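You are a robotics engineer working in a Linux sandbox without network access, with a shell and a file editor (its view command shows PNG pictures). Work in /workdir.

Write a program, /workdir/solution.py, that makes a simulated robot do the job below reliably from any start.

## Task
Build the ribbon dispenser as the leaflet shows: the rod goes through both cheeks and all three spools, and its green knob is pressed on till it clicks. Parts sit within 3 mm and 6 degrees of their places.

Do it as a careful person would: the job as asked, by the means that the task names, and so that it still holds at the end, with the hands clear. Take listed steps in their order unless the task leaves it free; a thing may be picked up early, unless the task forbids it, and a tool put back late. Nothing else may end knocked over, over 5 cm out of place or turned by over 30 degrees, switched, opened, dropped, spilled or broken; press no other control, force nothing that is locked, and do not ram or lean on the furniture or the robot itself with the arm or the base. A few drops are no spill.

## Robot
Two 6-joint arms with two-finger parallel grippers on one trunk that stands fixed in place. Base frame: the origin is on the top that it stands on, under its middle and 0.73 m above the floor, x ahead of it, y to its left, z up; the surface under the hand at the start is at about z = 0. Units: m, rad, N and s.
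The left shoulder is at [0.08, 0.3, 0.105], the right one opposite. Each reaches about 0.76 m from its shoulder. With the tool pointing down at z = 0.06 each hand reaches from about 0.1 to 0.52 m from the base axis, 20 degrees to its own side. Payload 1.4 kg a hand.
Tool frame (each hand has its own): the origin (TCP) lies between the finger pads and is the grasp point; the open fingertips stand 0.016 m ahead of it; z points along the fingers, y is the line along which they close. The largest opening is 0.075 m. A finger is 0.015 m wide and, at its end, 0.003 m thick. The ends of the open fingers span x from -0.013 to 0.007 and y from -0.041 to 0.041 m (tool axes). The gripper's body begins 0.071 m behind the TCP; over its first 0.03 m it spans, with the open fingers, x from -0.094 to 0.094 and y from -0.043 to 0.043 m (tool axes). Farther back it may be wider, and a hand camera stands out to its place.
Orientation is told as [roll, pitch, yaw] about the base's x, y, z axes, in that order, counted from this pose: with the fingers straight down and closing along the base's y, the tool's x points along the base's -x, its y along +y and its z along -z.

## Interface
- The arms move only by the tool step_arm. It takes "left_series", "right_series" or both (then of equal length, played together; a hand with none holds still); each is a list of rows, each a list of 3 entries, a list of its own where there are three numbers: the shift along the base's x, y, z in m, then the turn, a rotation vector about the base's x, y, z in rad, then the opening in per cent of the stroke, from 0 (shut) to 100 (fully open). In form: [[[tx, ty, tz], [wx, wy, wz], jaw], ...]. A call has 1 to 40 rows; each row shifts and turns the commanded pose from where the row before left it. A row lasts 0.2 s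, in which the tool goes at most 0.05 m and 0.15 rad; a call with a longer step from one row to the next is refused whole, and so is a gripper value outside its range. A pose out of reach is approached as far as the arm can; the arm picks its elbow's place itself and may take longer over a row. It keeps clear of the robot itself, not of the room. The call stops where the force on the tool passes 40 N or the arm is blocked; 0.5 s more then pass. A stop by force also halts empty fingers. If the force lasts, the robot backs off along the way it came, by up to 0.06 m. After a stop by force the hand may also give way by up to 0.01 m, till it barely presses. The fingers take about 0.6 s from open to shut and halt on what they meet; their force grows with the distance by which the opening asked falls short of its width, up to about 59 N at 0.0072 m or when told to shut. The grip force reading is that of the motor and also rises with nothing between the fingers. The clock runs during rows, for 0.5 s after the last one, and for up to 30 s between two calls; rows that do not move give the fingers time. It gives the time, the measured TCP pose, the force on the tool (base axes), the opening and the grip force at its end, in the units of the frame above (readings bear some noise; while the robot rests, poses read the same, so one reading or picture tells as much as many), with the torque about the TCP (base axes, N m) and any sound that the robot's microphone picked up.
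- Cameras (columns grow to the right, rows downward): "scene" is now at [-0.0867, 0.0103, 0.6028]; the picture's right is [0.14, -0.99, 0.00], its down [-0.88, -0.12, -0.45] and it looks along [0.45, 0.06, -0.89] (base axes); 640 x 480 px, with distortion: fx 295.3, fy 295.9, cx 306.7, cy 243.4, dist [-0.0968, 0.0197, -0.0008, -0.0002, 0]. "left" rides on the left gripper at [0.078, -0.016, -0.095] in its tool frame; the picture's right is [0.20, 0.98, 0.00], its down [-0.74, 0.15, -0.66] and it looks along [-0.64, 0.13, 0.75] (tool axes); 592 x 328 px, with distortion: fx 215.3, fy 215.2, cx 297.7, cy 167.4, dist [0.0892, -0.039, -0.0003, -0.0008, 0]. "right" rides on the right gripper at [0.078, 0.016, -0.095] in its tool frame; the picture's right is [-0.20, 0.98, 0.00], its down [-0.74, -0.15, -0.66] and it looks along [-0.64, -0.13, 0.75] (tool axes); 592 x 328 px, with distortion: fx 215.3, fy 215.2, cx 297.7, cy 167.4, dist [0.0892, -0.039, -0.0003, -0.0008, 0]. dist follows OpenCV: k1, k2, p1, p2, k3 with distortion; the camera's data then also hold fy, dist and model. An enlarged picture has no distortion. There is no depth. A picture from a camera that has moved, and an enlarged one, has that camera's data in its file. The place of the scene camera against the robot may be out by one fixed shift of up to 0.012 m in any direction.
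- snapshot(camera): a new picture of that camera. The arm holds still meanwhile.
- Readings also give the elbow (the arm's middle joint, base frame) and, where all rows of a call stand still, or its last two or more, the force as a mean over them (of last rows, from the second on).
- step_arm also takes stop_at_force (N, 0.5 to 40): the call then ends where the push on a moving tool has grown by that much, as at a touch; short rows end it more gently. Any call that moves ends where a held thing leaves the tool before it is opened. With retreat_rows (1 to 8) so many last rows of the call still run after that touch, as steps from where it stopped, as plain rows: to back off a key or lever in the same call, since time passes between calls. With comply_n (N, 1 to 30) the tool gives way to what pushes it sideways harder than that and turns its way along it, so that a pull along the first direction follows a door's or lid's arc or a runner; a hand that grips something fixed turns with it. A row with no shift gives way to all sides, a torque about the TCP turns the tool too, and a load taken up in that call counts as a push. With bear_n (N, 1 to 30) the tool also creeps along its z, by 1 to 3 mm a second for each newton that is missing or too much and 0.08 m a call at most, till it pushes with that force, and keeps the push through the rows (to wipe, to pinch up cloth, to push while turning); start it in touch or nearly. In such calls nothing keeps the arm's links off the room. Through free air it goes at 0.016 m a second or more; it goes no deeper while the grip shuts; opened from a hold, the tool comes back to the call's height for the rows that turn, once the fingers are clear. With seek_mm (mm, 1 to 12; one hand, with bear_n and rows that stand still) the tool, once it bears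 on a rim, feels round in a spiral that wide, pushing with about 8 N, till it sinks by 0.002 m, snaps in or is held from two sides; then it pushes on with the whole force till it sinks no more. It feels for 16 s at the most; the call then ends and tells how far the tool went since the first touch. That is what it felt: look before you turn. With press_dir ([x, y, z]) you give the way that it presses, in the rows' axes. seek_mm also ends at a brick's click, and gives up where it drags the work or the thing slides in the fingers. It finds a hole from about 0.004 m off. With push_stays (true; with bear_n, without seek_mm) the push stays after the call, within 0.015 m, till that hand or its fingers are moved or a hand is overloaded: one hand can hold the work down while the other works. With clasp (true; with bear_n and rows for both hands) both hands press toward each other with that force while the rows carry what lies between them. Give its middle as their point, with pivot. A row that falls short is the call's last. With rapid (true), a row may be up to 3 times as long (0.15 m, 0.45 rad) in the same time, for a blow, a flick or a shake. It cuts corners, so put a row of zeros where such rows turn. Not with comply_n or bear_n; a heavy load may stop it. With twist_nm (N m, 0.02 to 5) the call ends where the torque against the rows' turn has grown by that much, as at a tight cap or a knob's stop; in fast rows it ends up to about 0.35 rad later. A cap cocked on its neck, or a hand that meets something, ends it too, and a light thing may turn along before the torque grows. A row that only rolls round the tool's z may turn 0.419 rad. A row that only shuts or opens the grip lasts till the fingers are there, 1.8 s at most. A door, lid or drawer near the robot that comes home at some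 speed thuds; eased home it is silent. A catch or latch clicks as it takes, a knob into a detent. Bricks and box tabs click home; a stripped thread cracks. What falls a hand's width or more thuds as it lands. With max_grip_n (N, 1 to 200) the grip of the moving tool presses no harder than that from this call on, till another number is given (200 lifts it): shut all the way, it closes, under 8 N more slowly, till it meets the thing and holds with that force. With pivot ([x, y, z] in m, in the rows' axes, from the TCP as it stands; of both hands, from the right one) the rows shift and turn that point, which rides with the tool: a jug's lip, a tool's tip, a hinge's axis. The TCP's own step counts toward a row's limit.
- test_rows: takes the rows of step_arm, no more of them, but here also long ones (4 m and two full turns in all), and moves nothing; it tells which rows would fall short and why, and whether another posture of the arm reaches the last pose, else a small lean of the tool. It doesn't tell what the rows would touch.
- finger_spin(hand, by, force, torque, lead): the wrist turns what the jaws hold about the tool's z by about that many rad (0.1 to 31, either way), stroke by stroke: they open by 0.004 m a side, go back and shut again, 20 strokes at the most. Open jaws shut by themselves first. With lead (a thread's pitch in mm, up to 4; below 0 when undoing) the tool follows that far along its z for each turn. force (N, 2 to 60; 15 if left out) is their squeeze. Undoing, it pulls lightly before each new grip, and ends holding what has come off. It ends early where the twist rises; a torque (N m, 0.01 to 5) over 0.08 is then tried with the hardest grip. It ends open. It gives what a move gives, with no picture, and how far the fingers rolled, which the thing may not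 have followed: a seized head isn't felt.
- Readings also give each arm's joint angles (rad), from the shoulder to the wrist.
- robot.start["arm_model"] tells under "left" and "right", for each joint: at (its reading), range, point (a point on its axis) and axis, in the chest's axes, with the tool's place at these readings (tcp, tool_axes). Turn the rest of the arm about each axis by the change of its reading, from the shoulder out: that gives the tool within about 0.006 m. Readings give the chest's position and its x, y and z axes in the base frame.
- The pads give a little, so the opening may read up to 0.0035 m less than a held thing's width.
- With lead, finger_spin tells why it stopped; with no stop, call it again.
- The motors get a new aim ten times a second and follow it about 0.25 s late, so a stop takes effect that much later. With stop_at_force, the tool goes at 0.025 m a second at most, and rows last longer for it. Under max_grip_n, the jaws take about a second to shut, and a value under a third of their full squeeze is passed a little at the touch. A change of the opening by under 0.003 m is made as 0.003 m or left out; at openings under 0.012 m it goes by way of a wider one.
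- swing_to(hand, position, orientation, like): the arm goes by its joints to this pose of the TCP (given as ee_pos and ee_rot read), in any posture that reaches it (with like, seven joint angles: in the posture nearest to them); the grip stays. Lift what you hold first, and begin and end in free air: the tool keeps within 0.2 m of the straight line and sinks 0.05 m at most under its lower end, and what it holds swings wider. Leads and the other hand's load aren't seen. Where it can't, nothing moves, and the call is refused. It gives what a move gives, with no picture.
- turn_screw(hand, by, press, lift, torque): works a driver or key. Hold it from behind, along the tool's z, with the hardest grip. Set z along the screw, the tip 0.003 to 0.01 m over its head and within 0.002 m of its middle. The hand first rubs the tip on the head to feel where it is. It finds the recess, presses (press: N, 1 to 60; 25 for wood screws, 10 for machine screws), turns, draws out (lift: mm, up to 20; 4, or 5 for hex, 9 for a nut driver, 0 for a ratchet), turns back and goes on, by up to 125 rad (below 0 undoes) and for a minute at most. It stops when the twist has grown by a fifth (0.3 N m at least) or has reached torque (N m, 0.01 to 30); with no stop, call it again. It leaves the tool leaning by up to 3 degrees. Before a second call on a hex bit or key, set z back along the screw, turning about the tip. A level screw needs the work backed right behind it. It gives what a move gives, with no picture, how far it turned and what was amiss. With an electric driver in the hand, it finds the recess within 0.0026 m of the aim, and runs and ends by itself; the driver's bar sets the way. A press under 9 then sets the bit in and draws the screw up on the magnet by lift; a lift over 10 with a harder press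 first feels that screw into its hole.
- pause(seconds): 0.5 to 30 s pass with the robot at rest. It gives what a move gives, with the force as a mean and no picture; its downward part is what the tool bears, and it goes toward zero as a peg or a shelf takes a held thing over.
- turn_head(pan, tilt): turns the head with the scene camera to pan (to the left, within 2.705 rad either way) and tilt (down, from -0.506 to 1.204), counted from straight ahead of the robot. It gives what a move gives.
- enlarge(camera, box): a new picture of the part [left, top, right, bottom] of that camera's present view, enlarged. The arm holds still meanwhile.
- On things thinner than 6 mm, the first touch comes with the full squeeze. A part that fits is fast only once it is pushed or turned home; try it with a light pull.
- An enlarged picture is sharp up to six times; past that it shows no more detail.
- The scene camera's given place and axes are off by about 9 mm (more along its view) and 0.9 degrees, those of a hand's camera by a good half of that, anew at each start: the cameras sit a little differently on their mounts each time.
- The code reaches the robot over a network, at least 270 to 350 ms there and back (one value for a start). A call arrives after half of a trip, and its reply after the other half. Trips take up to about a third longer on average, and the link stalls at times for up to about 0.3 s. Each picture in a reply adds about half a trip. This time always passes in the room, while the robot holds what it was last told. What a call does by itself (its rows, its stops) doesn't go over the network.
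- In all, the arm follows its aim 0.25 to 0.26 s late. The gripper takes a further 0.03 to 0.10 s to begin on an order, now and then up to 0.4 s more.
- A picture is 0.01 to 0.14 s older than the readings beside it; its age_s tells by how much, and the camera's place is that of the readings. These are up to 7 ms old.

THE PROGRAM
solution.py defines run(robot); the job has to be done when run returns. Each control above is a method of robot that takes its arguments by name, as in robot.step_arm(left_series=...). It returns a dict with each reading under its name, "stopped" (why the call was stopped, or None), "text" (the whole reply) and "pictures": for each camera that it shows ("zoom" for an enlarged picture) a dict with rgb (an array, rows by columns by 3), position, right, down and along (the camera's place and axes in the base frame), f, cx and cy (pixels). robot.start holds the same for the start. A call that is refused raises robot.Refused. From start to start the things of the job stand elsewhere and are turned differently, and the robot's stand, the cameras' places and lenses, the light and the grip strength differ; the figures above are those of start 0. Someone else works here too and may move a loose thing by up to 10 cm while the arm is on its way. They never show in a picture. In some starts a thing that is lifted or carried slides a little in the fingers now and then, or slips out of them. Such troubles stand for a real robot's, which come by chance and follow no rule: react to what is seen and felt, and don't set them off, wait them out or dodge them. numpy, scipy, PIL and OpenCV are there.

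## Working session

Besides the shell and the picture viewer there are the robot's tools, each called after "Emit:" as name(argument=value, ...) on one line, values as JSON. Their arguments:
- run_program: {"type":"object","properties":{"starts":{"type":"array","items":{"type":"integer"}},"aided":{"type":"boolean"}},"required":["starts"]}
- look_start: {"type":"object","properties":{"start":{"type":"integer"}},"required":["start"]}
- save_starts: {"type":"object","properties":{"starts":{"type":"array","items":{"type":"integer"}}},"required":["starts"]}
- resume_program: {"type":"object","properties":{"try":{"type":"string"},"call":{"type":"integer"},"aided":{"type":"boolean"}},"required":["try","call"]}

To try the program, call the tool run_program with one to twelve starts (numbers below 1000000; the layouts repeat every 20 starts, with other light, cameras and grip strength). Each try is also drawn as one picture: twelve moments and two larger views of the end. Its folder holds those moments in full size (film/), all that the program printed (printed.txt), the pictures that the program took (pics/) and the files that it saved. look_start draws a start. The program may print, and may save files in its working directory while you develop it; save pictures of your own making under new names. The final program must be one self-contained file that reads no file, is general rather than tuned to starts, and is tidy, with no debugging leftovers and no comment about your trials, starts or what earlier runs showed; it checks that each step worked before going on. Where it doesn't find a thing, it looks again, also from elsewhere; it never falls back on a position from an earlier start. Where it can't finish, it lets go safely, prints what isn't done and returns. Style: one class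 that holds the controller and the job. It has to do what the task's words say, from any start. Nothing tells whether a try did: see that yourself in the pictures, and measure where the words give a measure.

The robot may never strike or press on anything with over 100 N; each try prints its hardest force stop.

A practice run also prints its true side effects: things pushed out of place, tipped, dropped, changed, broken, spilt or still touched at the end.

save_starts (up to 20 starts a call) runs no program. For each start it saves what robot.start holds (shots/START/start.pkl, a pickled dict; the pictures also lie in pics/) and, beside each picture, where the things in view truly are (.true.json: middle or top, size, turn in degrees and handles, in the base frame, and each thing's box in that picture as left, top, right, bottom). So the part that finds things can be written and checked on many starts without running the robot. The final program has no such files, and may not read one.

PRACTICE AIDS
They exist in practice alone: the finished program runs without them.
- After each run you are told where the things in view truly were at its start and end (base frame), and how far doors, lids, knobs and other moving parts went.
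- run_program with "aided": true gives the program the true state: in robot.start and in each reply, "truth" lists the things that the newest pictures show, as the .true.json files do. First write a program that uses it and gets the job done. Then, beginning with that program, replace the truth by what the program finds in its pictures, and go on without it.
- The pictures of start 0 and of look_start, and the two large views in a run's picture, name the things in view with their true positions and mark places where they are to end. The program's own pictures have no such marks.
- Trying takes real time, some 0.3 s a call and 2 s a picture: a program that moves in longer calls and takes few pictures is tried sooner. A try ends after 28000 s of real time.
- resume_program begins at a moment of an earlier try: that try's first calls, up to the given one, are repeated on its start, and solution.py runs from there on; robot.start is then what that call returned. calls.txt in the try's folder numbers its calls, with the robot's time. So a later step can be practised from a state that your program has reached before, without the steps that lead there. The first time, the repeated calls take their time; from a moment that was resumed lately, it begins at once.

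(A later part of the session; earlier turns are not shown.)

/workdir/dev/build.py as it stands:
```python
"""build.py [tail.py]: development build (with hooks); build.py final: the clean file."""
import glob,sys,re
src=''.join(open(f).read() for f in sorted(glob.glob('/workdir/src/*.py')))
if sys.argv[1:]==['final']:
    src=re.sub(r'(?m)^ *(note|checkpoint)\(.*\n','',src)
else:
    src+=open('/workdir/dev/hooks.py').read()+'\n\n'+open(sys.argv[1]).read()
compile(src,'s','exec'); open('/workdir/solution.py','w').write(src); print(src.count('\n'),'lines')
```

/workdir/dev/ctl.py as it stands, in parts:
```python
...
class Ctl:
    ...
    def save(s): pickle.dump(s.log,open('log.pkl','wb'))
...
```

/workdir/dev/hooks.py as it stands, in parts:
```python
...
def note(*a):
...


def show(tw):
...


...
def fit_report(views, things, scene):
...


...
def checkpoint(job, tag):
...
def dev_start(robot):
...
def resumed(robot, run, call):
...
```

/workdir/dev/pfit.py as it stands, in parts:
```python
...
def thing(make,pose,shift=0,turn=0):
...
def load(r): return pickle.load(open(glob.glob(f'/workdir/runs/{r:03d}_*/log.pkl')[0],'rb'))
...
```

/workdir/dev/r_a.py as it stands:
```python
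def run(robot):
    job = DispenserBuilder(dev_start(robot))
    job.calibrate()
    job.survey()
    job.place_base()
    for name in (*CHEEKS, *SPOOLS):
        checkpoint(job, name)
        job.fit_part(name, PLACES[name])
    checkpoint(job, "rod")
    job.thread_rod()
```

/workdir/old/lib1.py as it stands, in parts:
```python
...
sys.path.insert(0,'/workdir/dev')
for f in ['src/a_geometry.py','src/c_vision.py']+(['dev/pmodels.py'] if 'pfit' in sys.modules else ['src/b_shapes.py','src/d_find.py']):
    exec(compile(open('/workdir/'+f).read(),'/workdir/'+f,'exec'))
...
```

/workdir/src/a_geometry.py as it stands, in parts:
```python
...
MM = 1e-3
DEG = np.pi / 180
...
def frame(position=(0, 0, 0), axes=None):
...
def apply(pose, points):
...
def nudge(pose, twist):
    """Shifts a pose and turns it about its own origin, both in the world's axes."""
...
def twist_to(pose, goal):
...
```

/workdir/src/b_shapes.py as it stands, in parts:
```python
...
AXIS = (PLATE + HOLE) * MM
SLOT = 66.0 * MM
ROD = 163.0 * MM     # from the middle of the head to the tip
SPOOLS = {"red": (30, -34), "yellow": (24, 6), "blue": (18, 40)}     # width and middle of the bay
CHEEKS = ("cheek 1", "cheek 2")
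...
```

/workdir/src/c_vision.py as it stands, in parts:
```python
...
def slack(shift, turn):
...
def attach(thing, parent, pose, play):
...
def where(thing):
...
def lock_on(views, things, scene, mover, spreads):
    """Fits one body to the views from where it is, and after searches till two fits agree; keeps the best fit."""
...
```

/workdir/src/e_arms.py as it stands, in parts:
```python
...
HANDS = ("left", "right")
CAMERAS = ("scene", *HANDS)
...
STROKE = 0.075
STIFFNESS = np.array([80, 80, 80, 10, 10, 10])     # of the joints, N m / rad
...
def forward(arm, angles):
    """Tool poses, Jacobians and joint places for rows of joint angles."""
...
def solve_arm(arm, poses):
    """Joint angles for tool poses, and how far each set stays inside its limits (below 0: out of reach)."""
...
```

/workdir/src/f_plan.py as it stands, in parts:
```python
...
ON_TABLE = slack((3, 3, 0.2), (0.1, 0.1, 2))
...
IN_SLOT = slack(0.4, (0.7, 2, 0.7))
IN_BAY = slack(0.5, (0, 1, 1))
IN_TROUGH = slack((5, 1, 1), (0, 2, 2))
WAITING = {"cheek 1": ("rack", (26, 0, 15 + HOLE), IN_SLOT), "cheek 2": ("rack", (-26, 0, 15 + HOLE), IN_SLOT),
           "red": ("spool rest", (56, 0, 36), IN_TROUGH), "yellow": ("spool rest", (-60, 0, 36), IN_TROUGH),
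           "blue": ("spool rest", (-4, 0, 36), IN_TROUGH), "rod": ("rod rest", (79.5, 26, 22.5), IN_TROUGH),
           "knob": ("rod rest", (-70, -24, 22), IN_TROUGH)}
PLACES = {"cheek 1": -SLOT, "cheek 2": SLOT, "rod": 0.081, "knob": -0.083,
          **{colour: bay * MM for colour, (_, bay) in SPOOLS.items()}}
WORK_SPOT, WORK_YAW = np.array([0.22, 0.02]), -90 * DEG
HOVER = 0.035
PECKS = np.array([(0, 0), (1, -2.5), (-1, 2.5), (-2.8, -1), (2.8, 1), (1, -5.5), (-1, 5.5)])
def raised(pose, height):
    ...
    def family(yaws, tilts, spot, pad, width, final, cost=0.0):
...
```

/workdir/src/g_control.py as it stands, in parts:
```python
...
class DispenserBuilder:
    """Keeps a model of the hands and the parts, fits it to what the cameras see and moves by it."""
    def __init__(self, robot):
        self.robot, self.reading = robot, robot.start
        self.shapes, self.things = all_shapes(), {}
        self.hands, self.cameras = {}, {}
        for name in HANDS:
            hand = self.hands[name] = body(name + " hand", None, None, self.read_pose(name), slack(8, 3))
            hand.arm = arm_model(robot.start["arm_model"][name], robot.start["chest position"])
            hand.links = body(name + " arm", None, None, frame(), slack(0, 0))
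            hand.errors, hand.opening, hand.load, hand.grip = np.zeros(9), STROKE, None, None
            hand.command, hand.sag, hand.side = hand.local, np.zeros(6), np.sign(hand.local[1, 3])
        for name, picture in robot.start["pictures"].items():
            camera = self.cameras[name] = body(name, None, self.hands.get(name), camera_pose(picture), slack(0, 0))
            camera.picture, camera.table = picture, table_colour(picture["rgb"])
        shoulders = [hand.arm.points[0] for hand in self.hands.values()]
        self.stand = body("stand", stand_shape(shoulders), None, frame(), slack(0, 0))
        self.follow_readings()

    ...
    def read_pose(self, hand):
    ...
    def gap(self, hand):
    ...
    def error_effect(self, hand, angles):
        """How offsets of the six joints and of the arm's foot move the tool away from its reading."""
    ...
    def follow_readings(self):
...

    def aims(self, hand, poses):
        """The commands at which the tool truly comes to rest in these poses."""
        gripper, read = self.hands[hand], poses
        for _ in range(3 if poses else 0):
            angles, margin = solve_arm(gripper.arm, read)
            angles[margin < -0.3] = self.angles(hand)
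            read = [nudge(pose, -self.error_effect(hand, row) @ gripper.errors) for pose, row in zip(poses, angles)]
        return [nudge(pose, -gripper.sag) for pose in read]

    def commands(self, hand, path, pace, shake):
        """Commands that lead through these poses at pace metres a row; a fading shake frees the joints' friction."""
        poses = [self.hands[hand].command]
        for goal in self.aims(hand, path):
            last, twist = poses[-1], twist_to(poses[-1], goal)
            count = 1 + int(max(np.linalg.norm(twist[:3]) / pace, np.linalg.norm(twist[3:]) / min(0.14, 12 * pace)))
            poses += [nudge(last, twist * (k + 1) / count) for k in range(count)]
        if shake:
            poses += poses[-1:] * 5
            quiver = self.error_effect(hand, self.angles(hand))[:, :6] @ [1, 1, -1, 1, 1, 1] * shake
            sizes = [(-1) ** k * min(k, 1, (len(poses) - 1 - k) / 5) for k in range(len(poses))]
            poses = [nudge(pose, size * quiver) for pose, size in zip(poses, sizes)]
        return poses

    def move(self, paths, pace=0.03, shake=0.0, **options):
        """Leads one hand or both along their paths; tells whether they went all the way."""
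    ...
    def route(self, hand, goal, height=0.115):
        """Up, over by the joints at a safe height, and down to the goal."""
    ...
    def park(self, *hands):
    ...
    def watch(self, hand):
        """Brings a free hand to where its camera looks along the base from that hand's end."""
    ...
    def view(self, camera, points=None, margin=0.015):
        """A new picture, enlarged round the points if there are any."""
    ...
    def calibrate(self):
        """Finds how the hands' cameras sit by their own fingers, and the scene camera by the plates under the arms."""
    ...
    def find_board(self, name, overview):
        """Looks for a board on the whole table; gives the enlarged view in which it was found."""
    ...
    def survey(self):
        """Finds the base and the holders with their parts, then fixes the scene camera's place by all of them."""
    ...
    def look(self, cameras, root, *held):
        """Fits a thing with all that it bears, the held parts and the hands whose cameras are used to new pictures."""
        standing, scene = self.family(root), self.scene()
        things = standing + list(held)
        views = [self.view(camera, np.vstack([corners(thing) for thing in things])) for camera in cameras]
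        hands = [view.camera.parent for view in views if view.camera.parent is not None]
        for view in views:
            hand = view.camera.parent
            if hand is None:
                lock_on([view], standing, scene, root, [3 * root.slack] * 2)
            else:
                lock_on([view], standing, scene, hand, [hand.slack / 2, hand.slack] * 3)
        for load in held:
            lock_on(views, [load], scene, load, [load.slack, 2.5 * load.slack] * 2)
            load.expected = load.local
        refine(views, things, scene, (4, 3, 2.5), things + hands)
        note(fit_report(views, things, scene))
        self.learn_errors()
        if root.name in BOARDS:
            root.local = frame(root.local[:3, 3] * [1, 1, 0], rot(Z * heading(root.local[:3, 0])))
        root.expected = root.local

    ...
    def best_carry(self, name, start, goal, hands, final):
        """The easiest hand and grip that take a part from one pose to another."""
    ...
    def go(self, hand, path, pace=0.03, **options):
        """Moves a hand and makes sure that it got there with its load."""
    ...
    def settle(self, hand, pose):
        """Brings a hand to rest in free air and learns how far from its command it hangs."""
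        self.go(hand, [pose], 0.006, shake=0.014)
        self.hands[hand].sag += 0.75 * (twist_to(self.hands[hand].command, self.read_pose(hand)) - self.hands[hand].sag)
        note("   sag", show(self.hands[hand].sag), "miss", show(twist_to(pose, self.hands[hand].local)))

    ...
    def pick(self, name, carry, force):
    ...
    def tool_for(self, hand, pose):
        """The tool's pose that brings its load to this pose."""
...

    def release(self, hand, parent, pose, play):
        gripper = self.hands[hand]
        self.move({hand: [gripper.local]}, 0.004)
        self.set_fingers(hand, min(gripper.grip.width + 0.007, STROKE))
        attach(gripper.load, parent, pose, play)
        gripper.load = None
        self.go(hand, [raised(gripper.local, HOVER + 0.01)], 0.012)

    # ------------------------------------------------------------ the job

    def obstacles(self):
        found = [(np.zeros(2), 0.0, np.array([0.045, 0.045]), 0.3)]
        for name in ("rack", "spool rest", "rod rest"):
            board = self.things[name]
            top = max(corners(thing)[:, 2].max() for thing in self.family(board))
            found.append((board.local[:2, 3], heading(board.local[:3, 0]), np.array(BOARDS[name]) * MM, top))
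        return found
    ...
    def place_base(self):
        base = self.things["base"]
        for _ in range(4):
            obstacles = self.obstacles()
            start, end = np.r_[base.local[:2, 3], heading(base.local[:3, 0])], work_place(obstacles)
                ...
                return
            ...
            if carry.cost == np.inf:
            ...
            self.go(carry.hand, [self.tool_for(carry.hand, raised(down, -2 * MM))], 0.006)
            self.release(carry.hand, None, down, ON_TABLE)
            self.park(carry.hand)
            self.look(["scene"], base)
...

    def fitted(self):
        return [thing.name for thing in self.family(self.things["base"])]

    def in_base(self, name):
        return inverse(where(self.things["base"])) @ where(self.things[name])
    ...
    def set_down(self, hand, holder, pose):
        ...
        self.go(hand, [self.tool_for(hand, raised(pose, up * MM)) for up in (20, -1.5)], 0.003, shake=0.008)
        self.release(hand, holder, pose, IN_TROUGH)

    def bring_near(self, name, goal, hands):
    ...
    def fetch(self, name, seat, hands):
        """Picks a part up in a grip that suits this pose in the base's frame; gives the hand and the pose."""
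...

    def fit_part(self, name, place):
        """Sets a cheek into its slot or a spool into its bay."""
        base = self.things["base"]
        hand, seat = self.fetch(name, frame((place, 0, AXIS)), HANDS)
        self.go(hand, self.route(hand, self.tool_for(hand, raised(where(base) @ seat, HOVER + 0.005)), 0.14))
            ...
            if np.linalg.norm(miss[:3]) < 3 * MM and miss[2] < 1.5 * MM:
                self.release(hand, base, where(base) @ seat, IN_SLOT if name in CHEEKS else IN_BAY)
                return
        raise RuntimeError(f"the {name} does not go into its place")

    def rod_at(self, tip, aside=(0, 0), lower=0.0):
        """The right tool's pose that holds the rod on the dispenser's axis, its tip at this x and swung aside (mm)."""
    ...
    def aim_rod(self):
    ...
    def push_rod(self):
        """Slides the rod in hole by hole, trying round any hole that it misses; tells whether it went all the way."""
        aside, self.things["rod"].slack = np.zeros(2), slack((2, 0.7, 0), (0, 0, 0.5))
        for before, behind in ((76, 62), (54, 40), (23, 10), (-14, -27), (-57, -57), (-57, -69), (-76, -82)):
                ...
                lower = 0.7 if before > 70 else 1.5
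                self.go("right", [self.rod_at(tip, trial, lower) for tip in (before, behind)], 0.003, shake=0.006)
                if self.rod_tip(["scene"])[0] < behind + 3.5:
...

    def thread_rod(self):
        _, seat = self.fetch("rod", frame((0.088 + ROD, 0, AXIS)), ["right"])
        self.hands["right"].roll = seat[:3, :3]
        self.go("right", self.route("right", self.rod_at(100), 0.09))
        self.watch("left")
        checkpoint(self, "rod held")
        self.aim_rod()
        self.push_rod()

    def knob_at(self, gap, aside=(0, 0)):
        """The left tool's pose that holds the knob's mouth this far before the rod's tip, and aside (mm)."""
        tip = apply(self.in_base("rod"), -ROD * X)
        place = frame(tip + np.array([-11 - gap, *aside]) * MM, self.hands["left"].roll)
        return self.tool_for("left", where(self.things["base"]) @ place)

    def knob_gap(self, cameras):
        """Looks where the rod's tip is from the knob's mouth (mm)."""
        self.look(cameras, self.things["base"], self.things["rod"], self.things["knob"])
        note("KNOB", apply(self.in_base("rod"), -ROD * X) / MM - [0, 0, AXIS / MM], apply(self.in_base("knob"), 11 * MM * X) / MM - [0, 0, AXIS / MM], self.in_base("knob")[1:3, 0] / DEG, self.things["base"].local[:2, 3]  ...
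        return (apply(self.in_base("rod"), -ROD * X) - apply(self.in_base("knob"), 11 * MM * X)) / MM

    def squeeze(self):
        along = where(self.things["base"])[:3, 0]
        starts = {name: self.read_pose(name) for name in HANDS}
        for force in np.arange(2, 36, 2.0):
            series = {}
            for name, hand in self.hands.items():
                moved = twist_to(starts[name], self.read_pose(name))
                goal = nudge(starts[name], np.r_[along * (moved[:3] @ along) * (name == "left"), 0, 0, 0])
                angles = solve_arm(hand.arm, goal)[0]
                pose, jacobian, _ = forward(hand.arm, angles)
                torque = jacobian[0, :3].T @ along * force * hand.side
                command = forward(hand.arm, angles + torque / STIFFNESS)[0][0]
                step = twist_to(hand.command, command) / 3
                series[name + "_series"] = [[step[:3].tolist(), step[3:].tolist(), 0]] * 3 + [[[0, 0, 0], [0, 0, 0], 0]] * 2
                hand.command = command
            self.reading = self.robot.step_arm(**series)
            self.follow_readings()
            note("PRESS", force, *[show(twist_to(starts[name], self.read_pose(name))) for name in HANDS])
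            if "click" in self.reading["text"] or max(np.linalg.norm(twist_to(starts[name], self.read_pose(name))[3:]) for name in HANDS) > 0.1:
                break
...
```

```bash
cd /workdir && python3 - <<'E'
s=open('src/g_control.py').read()
def sub(a,b,new,incl=False):
    global s
    i=s.index(a); j=s.index(b,i) if b else len(s)
    s=s[:i]+new+s[j:]

s=s.replace('''hand.command, hand.sag, hand.side = hand.local, np.zeros(6), np.sign(hand.local[1, 3])''','''hand.command, hand.sag, hand.push, hand.side = hand.local, np.zeros(6), np.zeros(3), np.sign(hand.local[1, 3])''')
s=s.replace('''        self.hands, self.cameras = {}, {}
''','''        self.hands, self.cameras, self.clicked = {}, {}, False
''')
sub('    def aims(self','    def commands(','''    def aims(self, hand, poses):
        """The commands at which the tool truly comes to rest in these poses, pushing with the hand's set force."""
        gripper, read = self.hands[hand], poses
        for _ in range(3 if poses else 0):
            angles, margin = solve_arm(gripper.arm, read)
            angles[margin < -0.3] = self.angles(hand)
            read = [nudge(pose, -self.error_effect(hand, row) @ gripper.errors) for pose, row in zip(poses, angles)]
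        if poses and gripper.push.any():
            read = forward(gripper.arm, angles + gripper.push @ forward(gripper.arm, angles)[1][:, :3] / STIFFNESS)[0]
        return [nudge(pose, -gripper.sag) for pose in read]

''')
s=s.replace('''        self.hands[hand].sag += 0.75 * (twist_to(self.hands[hand].command, self.read_pose(hand)) - self.hands[hand].sag)
''','''        sag = np.clip(twist_to(self.hands[hand].command, self.read_pose(hand)), -MOST_SAG, MOST_SAG)
        self.hands[hand].sag += 0.75 * (sag - self.hands[hand].sag)
''')
sub('        for view in views:\n            hand = view.camera.parent','        for load in held:','''        for view in views:
            mover = view.camera.parent or root
            spreads = [3 * root.slack] * 2 if mover is root else [mover.slack / 2, mover.slack] * 3
            lock_on([view], standing, scene, mover, spreads)
            found, due = np.sum([thing.seen_by[view.camera.name] for thing in standing], 0)
            if found < 0.35 * due - 10:
                note(fit_report([view], standing, scene))
                self.follow_readings()
                raise RuntimeError(f"the {root.name} is not where it was")
''')
sub('    def release(self','    # ------------------------------------------------------------ the job','''    def release(self, *hands):
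        """Eases the hands off their loads, opens them a little and draws them up."""
        self.move({hand: [self.hands[hand].local] for hand in hands}, 0.004)
        for hand in hands:
            self.hands[hand].opening, self.hands[hand].load = min(self.gap(hand) + 0.008, STROKE), None
        self.move({hand: [] for hand in hands})
        self.move({hand: [raised(self.hands[hand].local, HOVER + 0.01)] for hand in hands}, 0.012)

''')
s=s.replace('''            self.release(carry.hand, None, down, ON_TABLE)
''','''            attach(base, None, down, ON_TABLE)
            self.release(carry.hand)
''').replace('''        self.release(hand, holder, pose, IN_TROUGH)
''','''        attach(load, holder, pose, IN_TROUGH)
        self.release(hand)
''').replace('''                self.release(hand, base, where(base) @ seat, IN_SLOT if name in CHEEKS else IN_BAY)
                return
''','''                attach(self.things[name], base, where(base) @ seat, IN_SLOT if name in CHEEKS else IN_BAY)
                return self.release(hand)
''')
s=s.replace('def fit_part(self, name, place):','def fit_part(self, name):').replace('frame((place, 0, AXIS)), HANDS)','frame((PLACES[name], 0, AXIS)), HANDS)')
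sub('    def thread_rod(self)',None,'''    def thread_rod(self):
        base = self.things["base"]
        _, seat = self.fetch("rod", frame((0.088 + ROD, 0, AXIS)), ["right"])
        self.hands["right"].roll = seat[:3, :3]
        self.go("right", self.route("right", self.rod_at(100), 0.09))
        self.watch("left")
        checkpoint(self, "rod held")
        self.aim_rod()
        if not self.push_rod():
            raise RuntimeError("the rod does not go through")
        attach(self.things["rod"], base, where(base) @ frame((PLACES["rod"] + 3 * MM, 0, ROD_HEIGHT)), IN_HOLES)
        self.release("right")

    def knob_at(self, depth, aside=(0, 0)):
        """The left tool's pose that holds the knob this deep on the rod's tip, and aside from it (mm)."""
        tip = apply(self.in_base("rod"), -ROD * X)
        place = frame(tip + np.array([depth - 11, *aside]) * MM, self.hands["left"].roll)
        return self.tool_for("left", where(self.things["base"]) @ place)

    def knob_depth(self):
        note("KNOB", apply(self.in_base("rod"), -ROD * X) / MM - [0, 0, AXIS / MM], apply(self.in_base("knob"), 11 * MM * X) / MM - [0, 0, AXIS / MM], self.in_base("knob")[1:3, 0] / DEG, self.things["base"].local[:2, 3] / MM)
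        return (apply(self.in_base("knob"), 11 * MM * X) - apply(self.in_base("rod"), -ROD * X))[0] / MM

    def slip_knob_on(self):
        """Tries the knob's mouth round the rod's tip, a little high, since the wrist dips where it meets something."""
        base, rod, knob = (self.things[name] for name in ("base", "rod", "knob"))
        self.settle("left", self.knob_at(-15))
        self.look(["scene", "left"], base, rod, knob)
        for aside in 0.65 * PECKS + [0, 1.8]:
            self.settle("left", self.knob_at(-4, aside))
            self.look(["scene", "left"], base, rod, knob)
            self.go("left", [self.knob_at(-3, aside)], 0.002, shake=0.012)
            self.go("left", [self.knob_at(7, aside)], 0.002, shake=0.012)
            if self.knob_depth() > 3:
                return self.go("left", [self.knob_at(9, (aside[0] / 2, 0.5))], 0.002, shake=0.012)
        raise RuntimeError("the knob does not find the rod's tip")

    def squeeze(self):
        """Presses the hands toward each other, harder and harder till the knob clicks, and keeps them in line."""
        along = where(self.things["base"])[:3, 0]
        goals = {name: hand.local for name, hand in self.hands.items()}
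        sags = {name: hand.sag.copy() for name, hand in self.hands.items()}
        force, rise = 0.0, 2.0
        while force > 0 or rise > 0:
            force = max(force + rise, 0)
            for name, hand in self.hands.items():
                stray = twist_to(goals[name], hand.local)
                ahead = np.r_[along * (stray[:3] @ along), 0, 0, 0]
                goals[name] = nudge(goals[name], ahead * (name == "left"))
                hand.sag, hand.push = hand.sag + 0.4 * (stray - ahead), along * force * hand.side
            pressed = self.move({name: [goal] for name, goal in goals.items()}, 0.005)
            note("PRESS", force, *[show(twist_to(goals[name], self.hands[name].local)) for name in HANDS])
            self.clicked |= any(sound in str(self.reading.get("heard")) for sound in ("snap", "click"))
            if self.clicked or force >= 30 or not pressed:
                force, rise = force * pressed, -4.0
        for name, hand in self.hands.items():
            hand.sag, hand.push = sags[name], np.zeros(3)

    def press_knob(self):
        base, rod, knob = (self.things[name] for name in ("base", "rod", "knob"))
        _, seat = self.fetch("knob", frame((PLACES["knob"] - 0.025, 0, AXIS)), ["left"])
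        self.hands["left"].roll = seat[:3, :3]
        self.go("left", self.route("left", self.knob_at(-30)))
        self.pick("rod", self.best_carry("rod", where(rod), where(rod), ["right"], True), 200)
        rod.slack, short = ROD_GUIDED, self.in_base("rod")[0, 3] - PLACES["rod"] + MM
        self.go("right", [nudge(self.hands["right"].local, np.r_[-short * where(base)[:3, 0], 0, 0, 0])], 0.002, shake=0.01)
        checkpoint(self, "both held")
        self.slip_knob_on()
        self.squeeze()
        if not self.clicked:
            raise RuntimeError("the knob does not click")
        for part in (rod, knob):
            attach(part, base, where(base) @ frame((PLACES[part.name] + MM, 0, ROD_HEIGHT)), IN_HOLES)
        self.release(*HANDS)

    def missing(self):
        return [name for name in PLACES if self.things[name].parent is not self.things["base"]]

    def build(self):
        self.place_base()
        for name in self.missing():
            checkpoint(self, name)
            if name == "rod":
                self.thread_rod()
            elif name == "knob":
                self.press_knob()
            else:
                self.fit_part(name)
''')
s=s.replace("np.zeros(2), slack((2, 0.7, 0), (0, 0, 0.5))","np.zeros(2), ROD_GUIDED")
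s=s.replace("for tip in (before, behind)], 0.003, shake=0.006)","for tip in (before, behind)], 0.003, shake=0.009)")
s=s.replace('''    def fitted(self):
        return [thing.name for thing in self.family(self.things["base"])]

''','')
open('src/g_control.py','w').write(s)

s=open('src/f_plan.py').read()
s=s.replace('''IN_TROUGH = slack((5, 1, 1), (0, 2, 2))
''','''IN_TROUGH = slack((5, 1, 1), (0, 2, 2))
IN_HOLES = slack((3, 0.5, 0.5), (0, 0.3, 0.3))
ROD_GUIDED = slack((2, 0.7, 0), (0, 0, 0.5))
MOST_SAG = slack((5, 5, 12), 1.5)
''')
sub('PLACES = {','WORK_SPOT','''PLACES = {"cheek 1": -SLOT, "cheek 2": SLOT, **{colour: bay * MM for colour, (_, bay) in SPOOLS.items()},
          "rod": 0.081, "knob": -0.083}
''')
open('src/f_plan.py','w').write(s)
s=open('src/b_shapes.py').read()
s=s.replace('''SLOT = 66''','''ROD_HEIGHT = AXIS - 0.8 * MM
SLOT = 66''')
open('src/b_shapes.py','w').write(s)
open('dev/r_a.py','w').write('''def run(robot):
    job = DispenserBuilder(dev_start(robot))
    job.calibrate()
    job.survey()
    for k in range(2):
        try:
            job.build()
            break
        except RuntimeError as e:
            note("TROUBLE", e)
            checkpoint(job, "trouble")
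            for c in CAMERAS:
                job.view(c)
            if any(h.load is not None for h in job.hands.values()) or "not where" not in str(e):
                break
            job.release(*HANDS)
            job.park(*HANDS)
            job.find_board(str(e)[4:-20], job.view("scene"))
    job.park(*HANDS)
    job.view("scene")
    checkpoint(job, "end")
    job.look(["scene"], job.things["base"])
    note("MISSING", job.missing())
''')
E
python3 dev/build.py dev/r_a.py
```

```text
1573 lines
```

Emit:
run_program(starts=[20,21,22,26], aided=true)

```text
start 20: the program ran to its end; ended at 313 s after 156 calls; force stops 0; side effects: none; picture: runs/024_start20/film.png
truly, at the start (base frame, m): dispenser base middle [0.227, -0.079, 0.018], turned 2.0 degrees; red ribbon spool middle [0.356, 0.065, 0.036], turned 90.0 degrees; yellow ribbon spool middle [0.357, 0.181, 0.036], turned 90.0 degrees; blue ribbon spool middle [0.357, 0.125, 0.036], turned 90.0 degrees; dispenser cheek middle [0.073, 0.086, 0.037], turned 31.0 degrees; dispenser cheek middle [0.117, 0.113, 0.037], turned 31.0 degrees; dispenser rod middle [0.279, -0.241, 0.023], turned -53.0 degrees; end knob middle [0.198, -0.208, 0.022], turned 130.0 degrees; letter l type block middle [0.27, 0.269, 0.012], turned -75.0 degrees; letter a type block middle [0.247, 0.338, 0.012], turned -71.0 degrees; dispenser leaflet middle [0.531, -0.163, 0.133], turned -88.0 degrees; rod rest middle [0.257, -0.253, 0.012], turned -56.0 degrees; letter u type block middle [0.292, 0.44, 0.012], turned -157.0 degrees; spool rest middle [0.357, 0.121, 0.009], turned -90.0 degrees; lock wedge middle [0.18, 0.265, 0.011], turned -77.0 degrees; letter t type block middle [0.167, 0.334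, 0.012], turned -96.0 degrees
truly, at the end (base frame, m): dispenser base middle [0.22, 0.024, 0.018], turned -90.0 degrees; red ribbon spool middle [0.22, 0.058, 0.048], turned 180.0 degrees; yellow ribbon spool middle [0.22, 0.018, 0.048], turned -90.0 degrees; blue ribbon spool middle [0.22, -0.016, 0.048], turned 0.0 degrees; dispenser cheek middle [0.22, -0.042, 0.04], turned -91.0 degrees; dispenser cheek middle [0.22, 0.09, 0.04], turned 90.0 degrees; dispenser rod middle [0.279, -0.241, 0.023], turned -53.0 degrees; end knob middle [0.198, -0.208, 0.022], turned 130.0 degrees; letter a type block middle [0.247, 0.338, 0.012], turned -71.0 degrees; letter u type block middle [0.292, 0.44, 0.012], turned -157.0 degrees; letter t type block middle [0.167, 0.334, 0.012], turned -96.0 degrees; letter l type block middle [0.27, 0.269, 0.012], turned -75.0 degrees; lock wedge middle [0.18, 0.265, 0.011], turned -77.0 degrees; letter h type block middle [0.293, 0.53, 0.012], turned -93.0 degrees; rod rest middle [0.257, -0.253, 0.012], turned -56.0 degrees; type leaflet middle [0.506, 0.559, 0.133], turned -87.0 degrees

start 21: the program crashed; ended at 428 s after 208 calls; force stops 0; side effects: rb rod is still touched; rb cheek0 does not stay where it was left; picture: runs/024_start21/film.png
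truly, at the start (base frame, m): dispenser base middle [0.187, 0.053, 0.018], turned -168.0 degrees; red ribbon spool middle [0.363, 0.119, 0.036], turned 82.0 degrees; yellow ribbon spool middle [0.38, 0.234, 0.036], turned 82.0 degrees; blue ribbon spool middle [0.372, 0.179, 0.036], turned 82.0 degrees; dispenser cheek middle [0.241, 0.211, 0.037], turned 33.0 degrees; dispenser cheek middle [0.284, 0.239, 0.037], turned 33.0 degrees; dispenser rod middle [0.385, -0.131, 0.023], turned -106.0 degrees; end knob middle [0.364, -0.046, 0.022], turned 77.0 degrees; spool rest middle [0.371, 0.175, 0.009], turned -98.0 degrees; slotted rack middle [0.263, 0.225, 0.008], turned -57.0 degrees; letter l type block middle [0.386, 0.463, 0.012], turned -84.0 degrees; rod rest middle [0.363, -0.12, 0.012], turned -110.0 degrees; lock wedge middle [0.296, 0.472, 0.011], turned -86.0 degrees; letter a type block middle [0.372, 0.535, 0.012], turned -80.0 degrees; letter t type block middle [0.293, 0.542, 0.012], turned -105.0 degrees; dispenser leaflet middle [0.593, 0.059, 0.133], turned -95.0 degrees
truly, at the end (base frame, m): dispenser base middle [0.218, 0.021, 0.018], turned -90.0 degrees; red ribbon spool middle [0.344, -0.426, 0.047], turned 167.0 degrees; yellow ribbon spool middle [0.305, -0.419, 0.068], turned 164.0 degrees; blue ribbon spool middle [0.276, -0.414, 0.084], turned 172.0 degrees; dispenser cheek middle [0.252, -0.41, 0.091], turned -9.0 degrees; dispenser cheek middle [0.218, 0.087, 0.04], turned 90.0 degrees; dispenser rod middle [0.281, -0.415, 0.085], turned -11.0 degrees; end knob middle [0.364, -0.046, 0.022], turned 73.0 degrees; lock wedge middle [0.296, 0.472, 0.011], turned -86.0 degrees; letter t type block middle [0.293, 0.542, 0.012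], turned -105.0 degrees; letter l type block middle [0.386, 0.463, 0.012], turned -84.0 degrees; slotted rack middle [0.263, 0.225, 0.008], turned -58.0 degrees; letter a type block middle [0.372, 0.535, 0.012], turned -80.0 degrees; spool rest middle [0.371, 0.174, 0.009], turned -98.0 degrees; rod rest middle [0.363, -0.12, 0.012], turned -110.0 degrees; letter h type block middle [0.446, 0.718, 0.012], turned -102.0 degrees
Traceback (most recent call last):
  File "solution.py", line 1572, in run
    job.look(["scene"], job.things["base"])
    ~~~~~~~~^^^^^^^^^^^^^^^^^^^^^^^^^^^^^^^
  File "solution.py", line 1533, in _logged_look
    return _look(self, *a, **k)
  File "solution.py", line 1027, in look
    raise RuntimeError(f"the {root.name} is not where it was")
RuntimeError: the base is not where it was

start 22: the program crashed; ended at 463 s after 212 calls; force stops 0; side effects: rb rod is still touched; picture: runs/024_start22/film.png
truly, at the start (base frame, m): dispenser base middle [0.239, 0.089, 0.018], turned 20.0 degrees; red ribbon spool middle [0.387, 0.17, 0.036], turned 92.0 degrees; yellow ribbon spool middle [0.383, 0.286, 0.036], turned 92.0 degrees; blue ribbon spool middle [0.385, 0.23, 0.036], turned 92.0 degrees; dispenser cheek middle [0.242, 0.229, 0.037], turned 22.0 degrees; dispenser cheek middle [0.29, 0.249, 0.037], turned 22.0 degrees; dispenser rod middle [0.338, -0.146, 0.023], turned -94.0 degrees; end knob middle [0.299, -0.067, 0.022], turned 89.0 degrees; spool rest middle [0.385, 0.226, 0.009], turned -88.0 degrees; letter l type block middle [0.331, 0.414, 0.012], turned -77.0 degrees; slotted rack middle [0.266, 0.239, 0.008], turned -68.0 degrees; rod rest middle [0.314, -0.14, 0.012], turned -98.0 degrees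; letter a type block middle [0.309, 0.483, 0.012], turned -73.0 degrees; letter t type block middle [0.229, 0.481, 0.012], turned -98.0 degrees; dispenser leaflet middle [0.556, 0.045, 0.133], turned -86.0 degrees; letter u type block middle [0.357, 0.584, 0.012], turned -159.0 degrees
truly, at the end (base frame, m): dispenser base middle [0.209, 0.089, 0.018], turned -85.0 degrees; red ribbon spool middle [0.207, 0.124, 0.053], turned -100.0 degrees; yellow ribbon spool middle [0.323, -0.428, 0.066], turned 173.0 degrees; blue ribbon spool middle [0.293, -0.424, 0.079], turned -158.0 degrees; dispenser cheek middle [0.271, -0.42, 0.084], turned -8.0 degrees; dispenser cheek middle [0.204, 0.157, 0.04], turned 95.0 degrees; dispenser rod middle [0.282, -0.422, 0.087], turned -13.0 degrees; end knob middle [0.299, -0.067, 0.022], turned 97.0 degrees; lock wedge middle [0.241, 0.412, 0.011], turned -79.0 degrees; letter t type block middle [0.229, 0.481, 0.012], turned -98.0 degrees; letter l type block middle [0.331, 0.414, 0.012], turned -77.0 degrees; letter a type block middle [0.309, 0.483, 0.012], turned -73.0 degrees; slotted rack middle [0.265, 0.239, 0.008], turned -68.0 degrees; spool rest middle [0.385, 0.227, 0.009], turned -88.0 degrees; rod rest middle [0.314, -0.14, 0.012], turned -98.0 degrees; letter h type block middle [0.36, 0.674, 0.012], turned -95.0 degrees
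Traceback (most recent call last):
  File "solution.py", line 1572, in run
    job.look(["scene"], job.things["base"])
    ~~~~~~~~^^^^^^^^^^^^^^^^^^^^^^^^^^^^^^^
  File "solution.py", line 1533, in _logged_look
    return _look(self, *a, **k)
  File "solution.py", line 1027, in look
    raise RuntimeError(f"the {root.name} is not where it was")
RuntimeError: the base is not where it was

start 26: the program ran to its end; ended at 475 s after 217 calls; force stops 0; side effects: none; picture: runs/024_start26/film.png
truly, at the start (base frame, m): dispenser base middle [0.266, 0.013, 0.018], turned 106.0 degrees; red ribbon spool middle [0.411, 0.036, 0.036], turned 93.0 degrees; yellow ribbon spool middle [0.405, 0.151, 0.036], turned 93.0 degrees; blue ribbon spool middle [0.408, 0.096, 0.036], turned 93.0 degrees; dispenser cheek middle [0.211, 0.186, 0.037], turned 4.0 degrees; dispenser cheek middle [0.263, 0.19, 0.037], turned 4.0 degrees; dispenser rod middle [0.426, -0.195, 0.023], turned -52.0 degrees; end knob middle [0.345, -0.163, 0.022], turned 131.0 degrees; letter l type block middle [0.337, 0.364, 0.012], turned -73.0 degrees; rod rest middle [0.404, -0.207, 0.012], turned -56.0 degrees; lock wedge middle [0.248, 0.357, 0.011], turned -75.0 degrees; letter a type block middle [0.312, 0.432, 0.012], turned -69.0 degrees; slotted rack middle [0.237, 0.188, 0.008], turned -86.0 degrees; spool rest middle [0.408, 0.092, 0.009], turned -87.0 degrees; letter u type block middle [0.353, 0.536, 0.012], turned -155.0 degrees; dispenser leaflet middle [0.601, -0.056, 0.133], turned -87.0 degrees
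truly, at the end (base frame, m): dispenser base middle [0.219, 0.018, 0.018], turned -90.0 degrees; red ribbon spool middle [0.219, 0.052, 0.048], turned -180.0 degrees; yellow ribbon spool middle [0.219, 0.012, 0.048], turned -180.0 degrees; blue ribbon spool middle [0.219, -0.022, 0.048], turned -89.0 degrees; dispenser cheek middle [0.219, -0.048, 0.04], turned 90.0 degrees; dispenser cheek middle [0.219, 0.084, 0.04], turned 90.0 degrees; dispenser rod middle [0.426, -0.195, 0.023], turned -52.0 degrees; end knob middle [0.345, -0.163, 0.022], turned 131.0 degrees; letter t type block middle [0.232, 0.426, 0.012], turned -94.0 degrees; lock wedge middle [0.248, 0.357, 0.011], turned -75.0 degrees; letter a type block middle [0.312, 0.432, 0.012], turned -69.0 degrees; letter l type block middle [0.337, 0.364, 0.012], turned -73.0 degrees; letter u type block middle [0.353, 0.536, 0.012], turned -155.0 degrees; slotted rack middle [0.237, 0.188, 0.008], turned -86.0 degrees; letter h type block middle [0.35, 0.626, 0.012], turned -91.0 degrees; rod rest middle [0.404, -0.207, 0.012], turned -56.0 degrees
```

```bash
cd /workdir; cat > dev/s.sh <<'E'
#!/bin/bash
# s.sh RUN [pattern] [width]: summary of all starts of a run
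for d in /workdir/runs/$1*; do echo "== $(basename $d)"; grep -E "${2:-TROUBLE|MISSING|STOP|heard|station}" $d/log.txt | sed -E 's/ (red|yellow|blue):[^)]*\)//g; s/ +/ /g' | cut -c1-${3:-220}; grep -A30 Traceback $d/printed.txt | tail -4; done
E
chmod +x dev/s.sh; dev/s.sh 024
```

```text
== 024_start20
[150 306] TROUBLE the rod is out of reach
[156 312] MISSING ['rod', 'knob']
== 024_start21
[202 418] TROUBLE the rod does not go through
    return _look(self, *a, **k)
  File "solution.py", line 1027, in look
    raise RuntimeError(f"the {root.name} is not where it was")
RuntimeError: the base is not where it was
== 024_start22
[206 452] TROUBLE the rod does not go through
    return _look(self, *a, **k)
  File "solution.py", line 1027, in look
    raise RuntimeError(f"the {root.name} is not where it was")
RuntimeError: the base is not where it was
== 024_start26
[211 467] TROUBLE the rod is out of reach
[217 474] MISSING ['rod', 'knob']
```

```bash
cd /workdir && for s in 21 22; do echo == $s; sed -n '/CHECKPOINT rod held/,/TROUBLE/p' runs/024_start$s/log.txt | grep -E 'TIP|fit' | sed -E 's/ (red|yellow|blue|base):[^)]*\)//g; s/ +/ /g; s/^.[0-9]+ [0-9]+.//' | paste - - | cut -c1-230; done
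```

```text
== 21
 fit s164,l165,r166 c1:98,94,-(-1.1 -0.2 0.4 y-0.1) c2:98,69,87(-0.9 0.7 0.0 y-0.0) rod:88,82,92(-0.7 0.7 0.1)	 TIP [89.1 0.9 -0.95] [-0.26 -0.33] [217.02 18.78]
 fit s168,l169,r170 c1:96,93,-(-1.1 -0.2 0.4 y-0.1) c2:89,64,90(-0.9 0.7 0.1 y-0.0) rod:95,84,97(-1.0 0.6 0.7)	 TIP [77.22 -1.93 -0.94] [0.13 0.05] [216.98 18.82]
 fit s172,l173,r174 c1:93,93,-(-1.2 -0.2 0.4 y-0.1) c2:92,65,94(-1.0 0.7 0.0 y-0.1) rod:94,83,94(-0.4 -0.1 0.7)	 TIP [75.91 1.21 0.25] [-0.3 -0.13] [216.92 18.81]
 fit s176,l177,r178 c1:92,94,-(-1.2 -0.2 0.4 y-0.2) c2:93,65,87(-0.9 0.7 0.1 y-0.1) rod:95,84,96(-0.9 0.2 0.9)	 TIP [75.56 0.21 0.12] [0.09 0.11] [216.92 18.8 ]
 fit s180 c1:97(-0.8 0.2 0.1 y0.1) c2:91(-0.6 -0.5 0.2 y-0.1 t2) rod:95(-0.5 -0.1 -1.3)	 TIP [69.16 0.03 -5.5 ] [-1.2 1.07] [217.24 20.05]
 fit s182 c1:93(-0.8 0.2 0.1 y0.1) c2:93(-0.7 0.2 0.2 y-0.1) rod:96(0.1 0.3 -1.0)	 TIP [62.72 1.86 -2.93] [-0.62 0.89] [217.21 19.98]
 fit s184 c1:97(-0.8 0.1 0.1 y0.1) c2:97(-0.7 0.1 0.2 y-0.1) rod:95(-0.0 -0.3 -0.9 t89)	 TIP [42.27 2.33 -3.91] [-1.01 0.93] [217.16 19.97]
 fit s186 c1:95(-0.8 0.1 0.1 y0.2) c2:95(-0.7 0.1 0.2 y-0.2) rod:95(0.1 -0.2 -1.3 t89)	 TIP [12.18 2.28 -4.29] [-0.88 0.89] [217.15 19.96]
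 fit s188 c1:95(-0.9 0.1 0.1 y0.2) c2:94(-0.7 0.3 0.2 y0.1 t1) rod:88(0.1 0.3 -2.3 t88)	 TIP [-24.39 2.43 -4.3 ] [-0.94 0.9 ] [217.12 19.9 ]
 fit s190 c1:94(-0.8 0.5 0.1 y0.1) c2:98(-0.7 -0.2 0.1 y-0.1 t1) rod:79(1.7 1.0 -5.4 t88)	 TIP [-45.46 6.33 -9.25] [-2.52 2.78] [217.16 20.33]
 fit s192 c1:93(-0.8 0.5 0.1 y0.2) c2:98(-0.7 -0.1 0.1 y-0.1 t1) rod:72(1.7 0.5 -5.8 t88)	 TIP [-48.92 5.75 -10.19] [-2.14 3.17] [217.16 20.39]
 fit s194 c1:76(-0.9 0.6 0.0 y0.1) c2:96(-0.8 -0.0 0.1 y-0.1 t1) rod:83(1.7 0.4 -5.3 t86)	 TIP [-49.84 3.11 -6.06] [-1. 1.4] [217.12 20.53]
 fit s196 c1:79(-0.9 0.7 0.1 y-0.0) c2:98(-0.7 0.1 0.2 y-0.0 t1) rod:82(1.8 0.4 -6.3 t86)	 TIP [-50.7 2.78 -8.47] [-0.72 2.34] [217.09 20.61]
 fit s198 c1:83(-0.9 -0.2 0.1 y0.1) c2:95(-0.7 0.2 0.1 y-0.1 t1) rod:79(2.5 0.6 -6.1 t86)	 TIP [-50.85 5.38 -7.54] [-1.97 1.85] [217.12 20.68]
 fit s200 c1:82(-0.9 0.1 0.1 y0.0) c2:94(-0.7 0.5 0.2 y-0.1 t1) rod:87(2.3 0.0 -6.1 t87)	 TIP [-51.84 4.6 -10.76] [-1.6 3.34] [217.13 20.98]
 fit s202 c1:93(-1.0 0.1 0.2 y0.1) c2:98(-0.8 -0.3 0.1 y0.0 t1) rod:80(3.0 -0.0 -6.3 t84)	 TIP [-51.11 3.22 -4.35] [-0.92 0.29] [217.1 20.85]
== 22
 fit s176,l177,r178 c1:91,84,-(-1.2 0.0 0.4 y-0.1) c2:88,51,86(-1.1 0.2 0.1 y-0.6) rod:91,69,75(-1.1 0.5 0.4)	 TIP [86.73 -0.36 1.96] [ 0.09 -0.11] [212.81 19.21]
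 fit s180,l181,r182 c1:92,81,-(-1.2 -0.0 0.4 y-0.1) c2:88,50,84(-1.1 0.2 0.1 y-0.6) rod:91,75,73(-1.2 0.0 0.7)	 TIP [77.15 -0.36 -1.07] [0.02 0.14] [212.8 19.19]
 fit s184 c1:93(-1.2 0.1 0.1 y-0.0) c2:85(-1.1 -0.6 0.1 y0.1) rod:91(-2.1 0.7 0.9)	 TIP [61.47 -0.4 0.67] [ 0.23 -0.25] [212.81 19.18]
 fit s186 c1:89(-1.3 -0.0 0.0 y0.0) c2:89(-1.0 -0.7 0.1 y0.1) rod:88(-1.1 0.5 0.2 t89)	 TIP [40.68 0.89 -1.06] [-0.62 -0.19] [212.77 19.15]
 fit s188 c1:90(-1.4 -0.0 0.0 y0.0) c2:87(-1.1 0.3 0.1 y0.1) rod:87(-1.9 0.0 0.7 t89)	 TIP [11.15 0.42 -0.81] [-0.16 -0.07] [212.69 19.17]
 fit s190 c1:92(-1.3 0.0 -0.0 y0.0) c2:88(-1.0 -0.2 0.2 y0.1 t1) rod:87(-1.4 0.3 -1.1 t87)	 TIP [-22.8 2.45 -2.12] [-1.11 0.26] [212.73 19.49]
 fit s192 c1:89(-1.3 -0.0 -0.0 y-0.0) c2:86(-1.0 -0.2 0.2 y0.1 t1) rod:86(-0.2 -0.2 -2.0 t87)	 TIP [-24.53 2.09 -4.36] [-0.73 1.18] [212.72 19.22]
 fit s194 c1:83(-1.3 -0.6 0.0 y0.2) c2:86(-1.7 0.1 0.1 y0.3 t1) rod:55(0.1 0.2 -6.2 t85)	 TIP [-34.45 4.93 -9.98] [-1.91 2.78] [212.85 29.58]
 fit s196 c1:74(-1.1 -0.2 0.0 y-0.1) c2:83(-1.5 -0.6 0.1 y-0.3) rod:42(0.7 0.3 -7.4 t84)	 TIP [-35.07 6.18 -12.56] [-2.39 3.64] [212.62 40.97]
 fit s198 c1:30(-1.2 -2.5 0.2 y-0.3 t4) c2:94(-1.4 -0.4 0.1 y-0.2 t1) rod:42(0.8 0.7 -8.4 t83)	 TIP [-34.8 6.18 -10.91] [-2.33 2.57] [211.66 50.61]
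 fit s200 c1:37(-1.6 -1.5 0.1 y-0.4 t4) c2:82(-1.3 -0.3 0.1 y-0.1) rod:45(1.0 1.4 -6.9 t84)	 TIP [-35.66 4.85 -11.74] [-1.83 3.42] [210.48 60.41]
 fit s202 c1:33(-1.0 -1.7 0.2 y-0.5 t4) c2:88(-1.8 -1.4 0.1 y-1.3 t1) rod:41(0.9 1.7 -8.0 t83)	 TIP [-36.05 5.91 -11.07] [-2.26 2.93] [210.01 68.25]
 fit s204 c1:35(-1.0 -1.2 0.1 y-0.5 t4) c2:94(-1.7 0.1 0.1 y-0.6) rod:40(0.5 2.3 -6.8 t84)	 TIP [-36.97 5.89 -13.05] [-2.4 4.38] [209.1 78.77]
 fit s206 c1:31(-1.4 -4.0 0.1 y-0.3 t4) c2:87(-1.6 -0.5 0.1 y-0.2 t3) rod:41(0.9 2.2 -6.8 t81)	 TIP [-37.55 5.5 -7.21] [-2.33 1.22] [207.92 86.24]
```

```bash
cd /workdir && grep CHECKPOINT runs/024_start21/log.txt runs/024_start22/log.txt | grep rod; cat > dev/r_b.py <<'E'
def run(robot):
    job = resumed(robot, "024_start21", 162)
    hand = job.hands["right"]
    random = np.random.default_rng(0)
    out = []
    for tip, up in ((110, 0.02), (-40, 0.07)):
        job.go("right", [raised(job.rod_at(110), up), raised(job.rod_at(tip), up)], 0.01)
        q0 = solve_arm(hand.arm, hand.command)[0][0]
        q = q0.copy()
        direction = np.ones(6)
        for k in range(40):
            direction = np.where(np.abs(q - q0) > [0.025, 0.025, 0.025, 0.045, 0.04, 0.04], -np.sign(q - q0), direction)
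            q = q + direction * random.uniform(0.002, 0.016, 6)
            pose = forward(hand.arm, q[None])[0][0]
            step = twist_to(hand.command, pose)
            hand.command = pose
            job.reading = job.robot.step_arm(right_series=[[step[:3].tolist(), step[3:].tolist(), 0]])
            out.append((q, solve_arm(hand.arm, job.read_pose("right"))[0][0], job.angles("right")))
    np.save("lag.npy", np.array(out))
E
python3 dev/build.py dev/r_b.py
```

```text
runs/024_start21/log.txt:[150 312] CHECKPOINT rod
runs/024_start21/log.txt:[162 340] CHECKPOINT rod held
runs/024_start22/log.txt:[162 350] CHECKPOINT rod
runs/024_start22/log.txt:[174 378] CHECKPOINT rod held
1569 lines
```

Emit:
resume_program(try="024_start21", call=162)

```text
start 21: the program ran to its end; ended at 432 s after 82 calls; force stops 0; side effects: rb rod is still touched; picture: runs/025_start21/film.png
truly, at the start (base frame, m): dispenser base middle [0.187, 0.053, 0.018], turned -168.0 degrees; red ribbon spool middle [0.363, 0.119, 0.036], turned 82.0 degrees; yellow ribbon spool middle [0.38, 0.234, 0.036], turned 82.0 degrees; blue ribbon spool middle [0.372, 0.179, 0.036], turned 82.0 degrees; dispenser cheek middle [0.241, 0.211, 0.037], turned 33.0 degrees; dispenser cheek middle [0.284, 0.239, 0.037], turned 33.0 degrees; dispenser rod middle [0.385, -0.131, 0.023], turned -106.0 degrees; end knob middle [0.364, -0.046, 0.022], turned 77.0 degrees; spool rest middle [0.371, 0.175, 0.009], turned -98.0 degrees; slotted rack middle [0.263, 0.225, 0.008], turned -57.0 degrees; letter l type block middle [0.386, 0.463, 0.012], turned -84.0 degrees; rod rest middle [0.363, -0.12, 0.012], turned -110.0 degrees; lock wedge middle [0.296, 0.472, 0.011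], turned -86.0 degrees; letter a type block middle [0.372, 0.535, 0.012], turned -80.0 degrees; letter t type block middle [0.293, 0.542, 0.012], turned -105.0 degrees; dispenser leaflet middle [0.593, 0.059, 0.133], turned -95.0 degrees
truly, at the end (base frame, m): dispenser base middle [0.218, 0.019, 0.018], turned -90.0 degrees; red ribbon spool middle [0.218, 0.053, 0.048], turned 180.0 degrees; yellow ribbon spool middle [0.218, 0.013, 0.048], turned -2.0 degrees; blue ribbon spool middle [0.218, -0.022, 0.048], turned 0.0 degrees; dispenser cheek middle [0.218, -0.048, 0.04], turned 90.0 degrees; dispenser cheek middle [0.218, 0.085, 0.04], turned 90.0 degrees; dispenser rod middle [0.219, -0.023, 0.109], turned 172.0 degrees; end knob middle [0.364, -0.046, 0.022], turned 73.0 degrees; slotted rack middle [0.263, 0.225, 0.008], turned -58.0 degrees; spool rest middle [0.371, 0.174, 0.009], turned -98.0 degrees; rod rest middle [0.363, -0.12, 0.012], turned -110.0 degrees; lock wedge middle [0.296, 0.472, 0.011], turned -86.0 degrees; letter l type block middle [0.386, 0.463, 0.012], turned -84.0 degrees; letter t type block middle [0.293, 0.542, 0.012], turned -105.0 degrees; letter a type block middle [0.372, 0.535, 0.012], turned -80.0 degrees; dispenser leaflet middle [0.593, 0.059, 0.133], turned -95.0 degrees
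```

```bash
cd /workdir && python3 - <<'E'
import numpy as np,glob,cv2
o=np.load(glob.glob('runs/025*/lag.npy')[0])
im=np.full((600,1800,3),255,np.uint8)
for h in range(2):
  a=o[40*h:40*h+40]; c,r=a[:,0],a[:,1]; lag=(c-r)[1:]*1e3; d=np.diff(r,axis=0)*1e3
  for j in range(6):
    print(h,j,*['%.1f±%.1f'%(lag[s*d[:,j]>2,j].mean(),lag[s*d[:,j]>2,j].std()) for s in (1,-1)],'ik-vs-read %.1f'%((r-a[:,2])[:,j].std()*1e3))
    p=np.c_[(c[:,j]-c[:,j].mean())*2400+150+300*j,-(c-r)[:,j]*4000+150+300*h].astype(np.int32)
    cv2.polylines(im,[p],False,(200,0,0)); [cv2.circle(im,tuple(map(int,x)),2,(0,0,255),-1) for x in p]
cv2.imwrite('my/a.png',im)
E
```

```text
0 0 -4.2±4.6 -9.5±3.4 ik-vs-read 1.1
0 1 7.9±2.9 3.2±3.2 ik-vs-read 1.1
0 2 5.4±1.8 -1.9±2.7 ik-vs-read 0.8
0 3 2.1±3.4 -4.7±2.6 ik-vs-read 1.1
0 4 3.2±2.0 -6.8±2.1 ik-vs-read 0.8
0 5 -10.3±5.7 -13.1±4.8 ik-vs-read 1.5
1 0 -1.3±3.3 -7.0±3.8 ik-vs-read 0.9
1 1 0.8±2.8 -6.7±1.8 ik-vs-read 1.1
1 2 9.5±1.9 1.9±3.0 ik-vs-read 0.9
1 3 -0.3±3.8 -8.9±3.4 ik-vs-read 1.0
1 4 -3.2±2.6 -9.1±2.8 ik-vs-read 1.1
1 5 -5.4±3.6 -11.1±4.5 ik-vs-read 1.0
```

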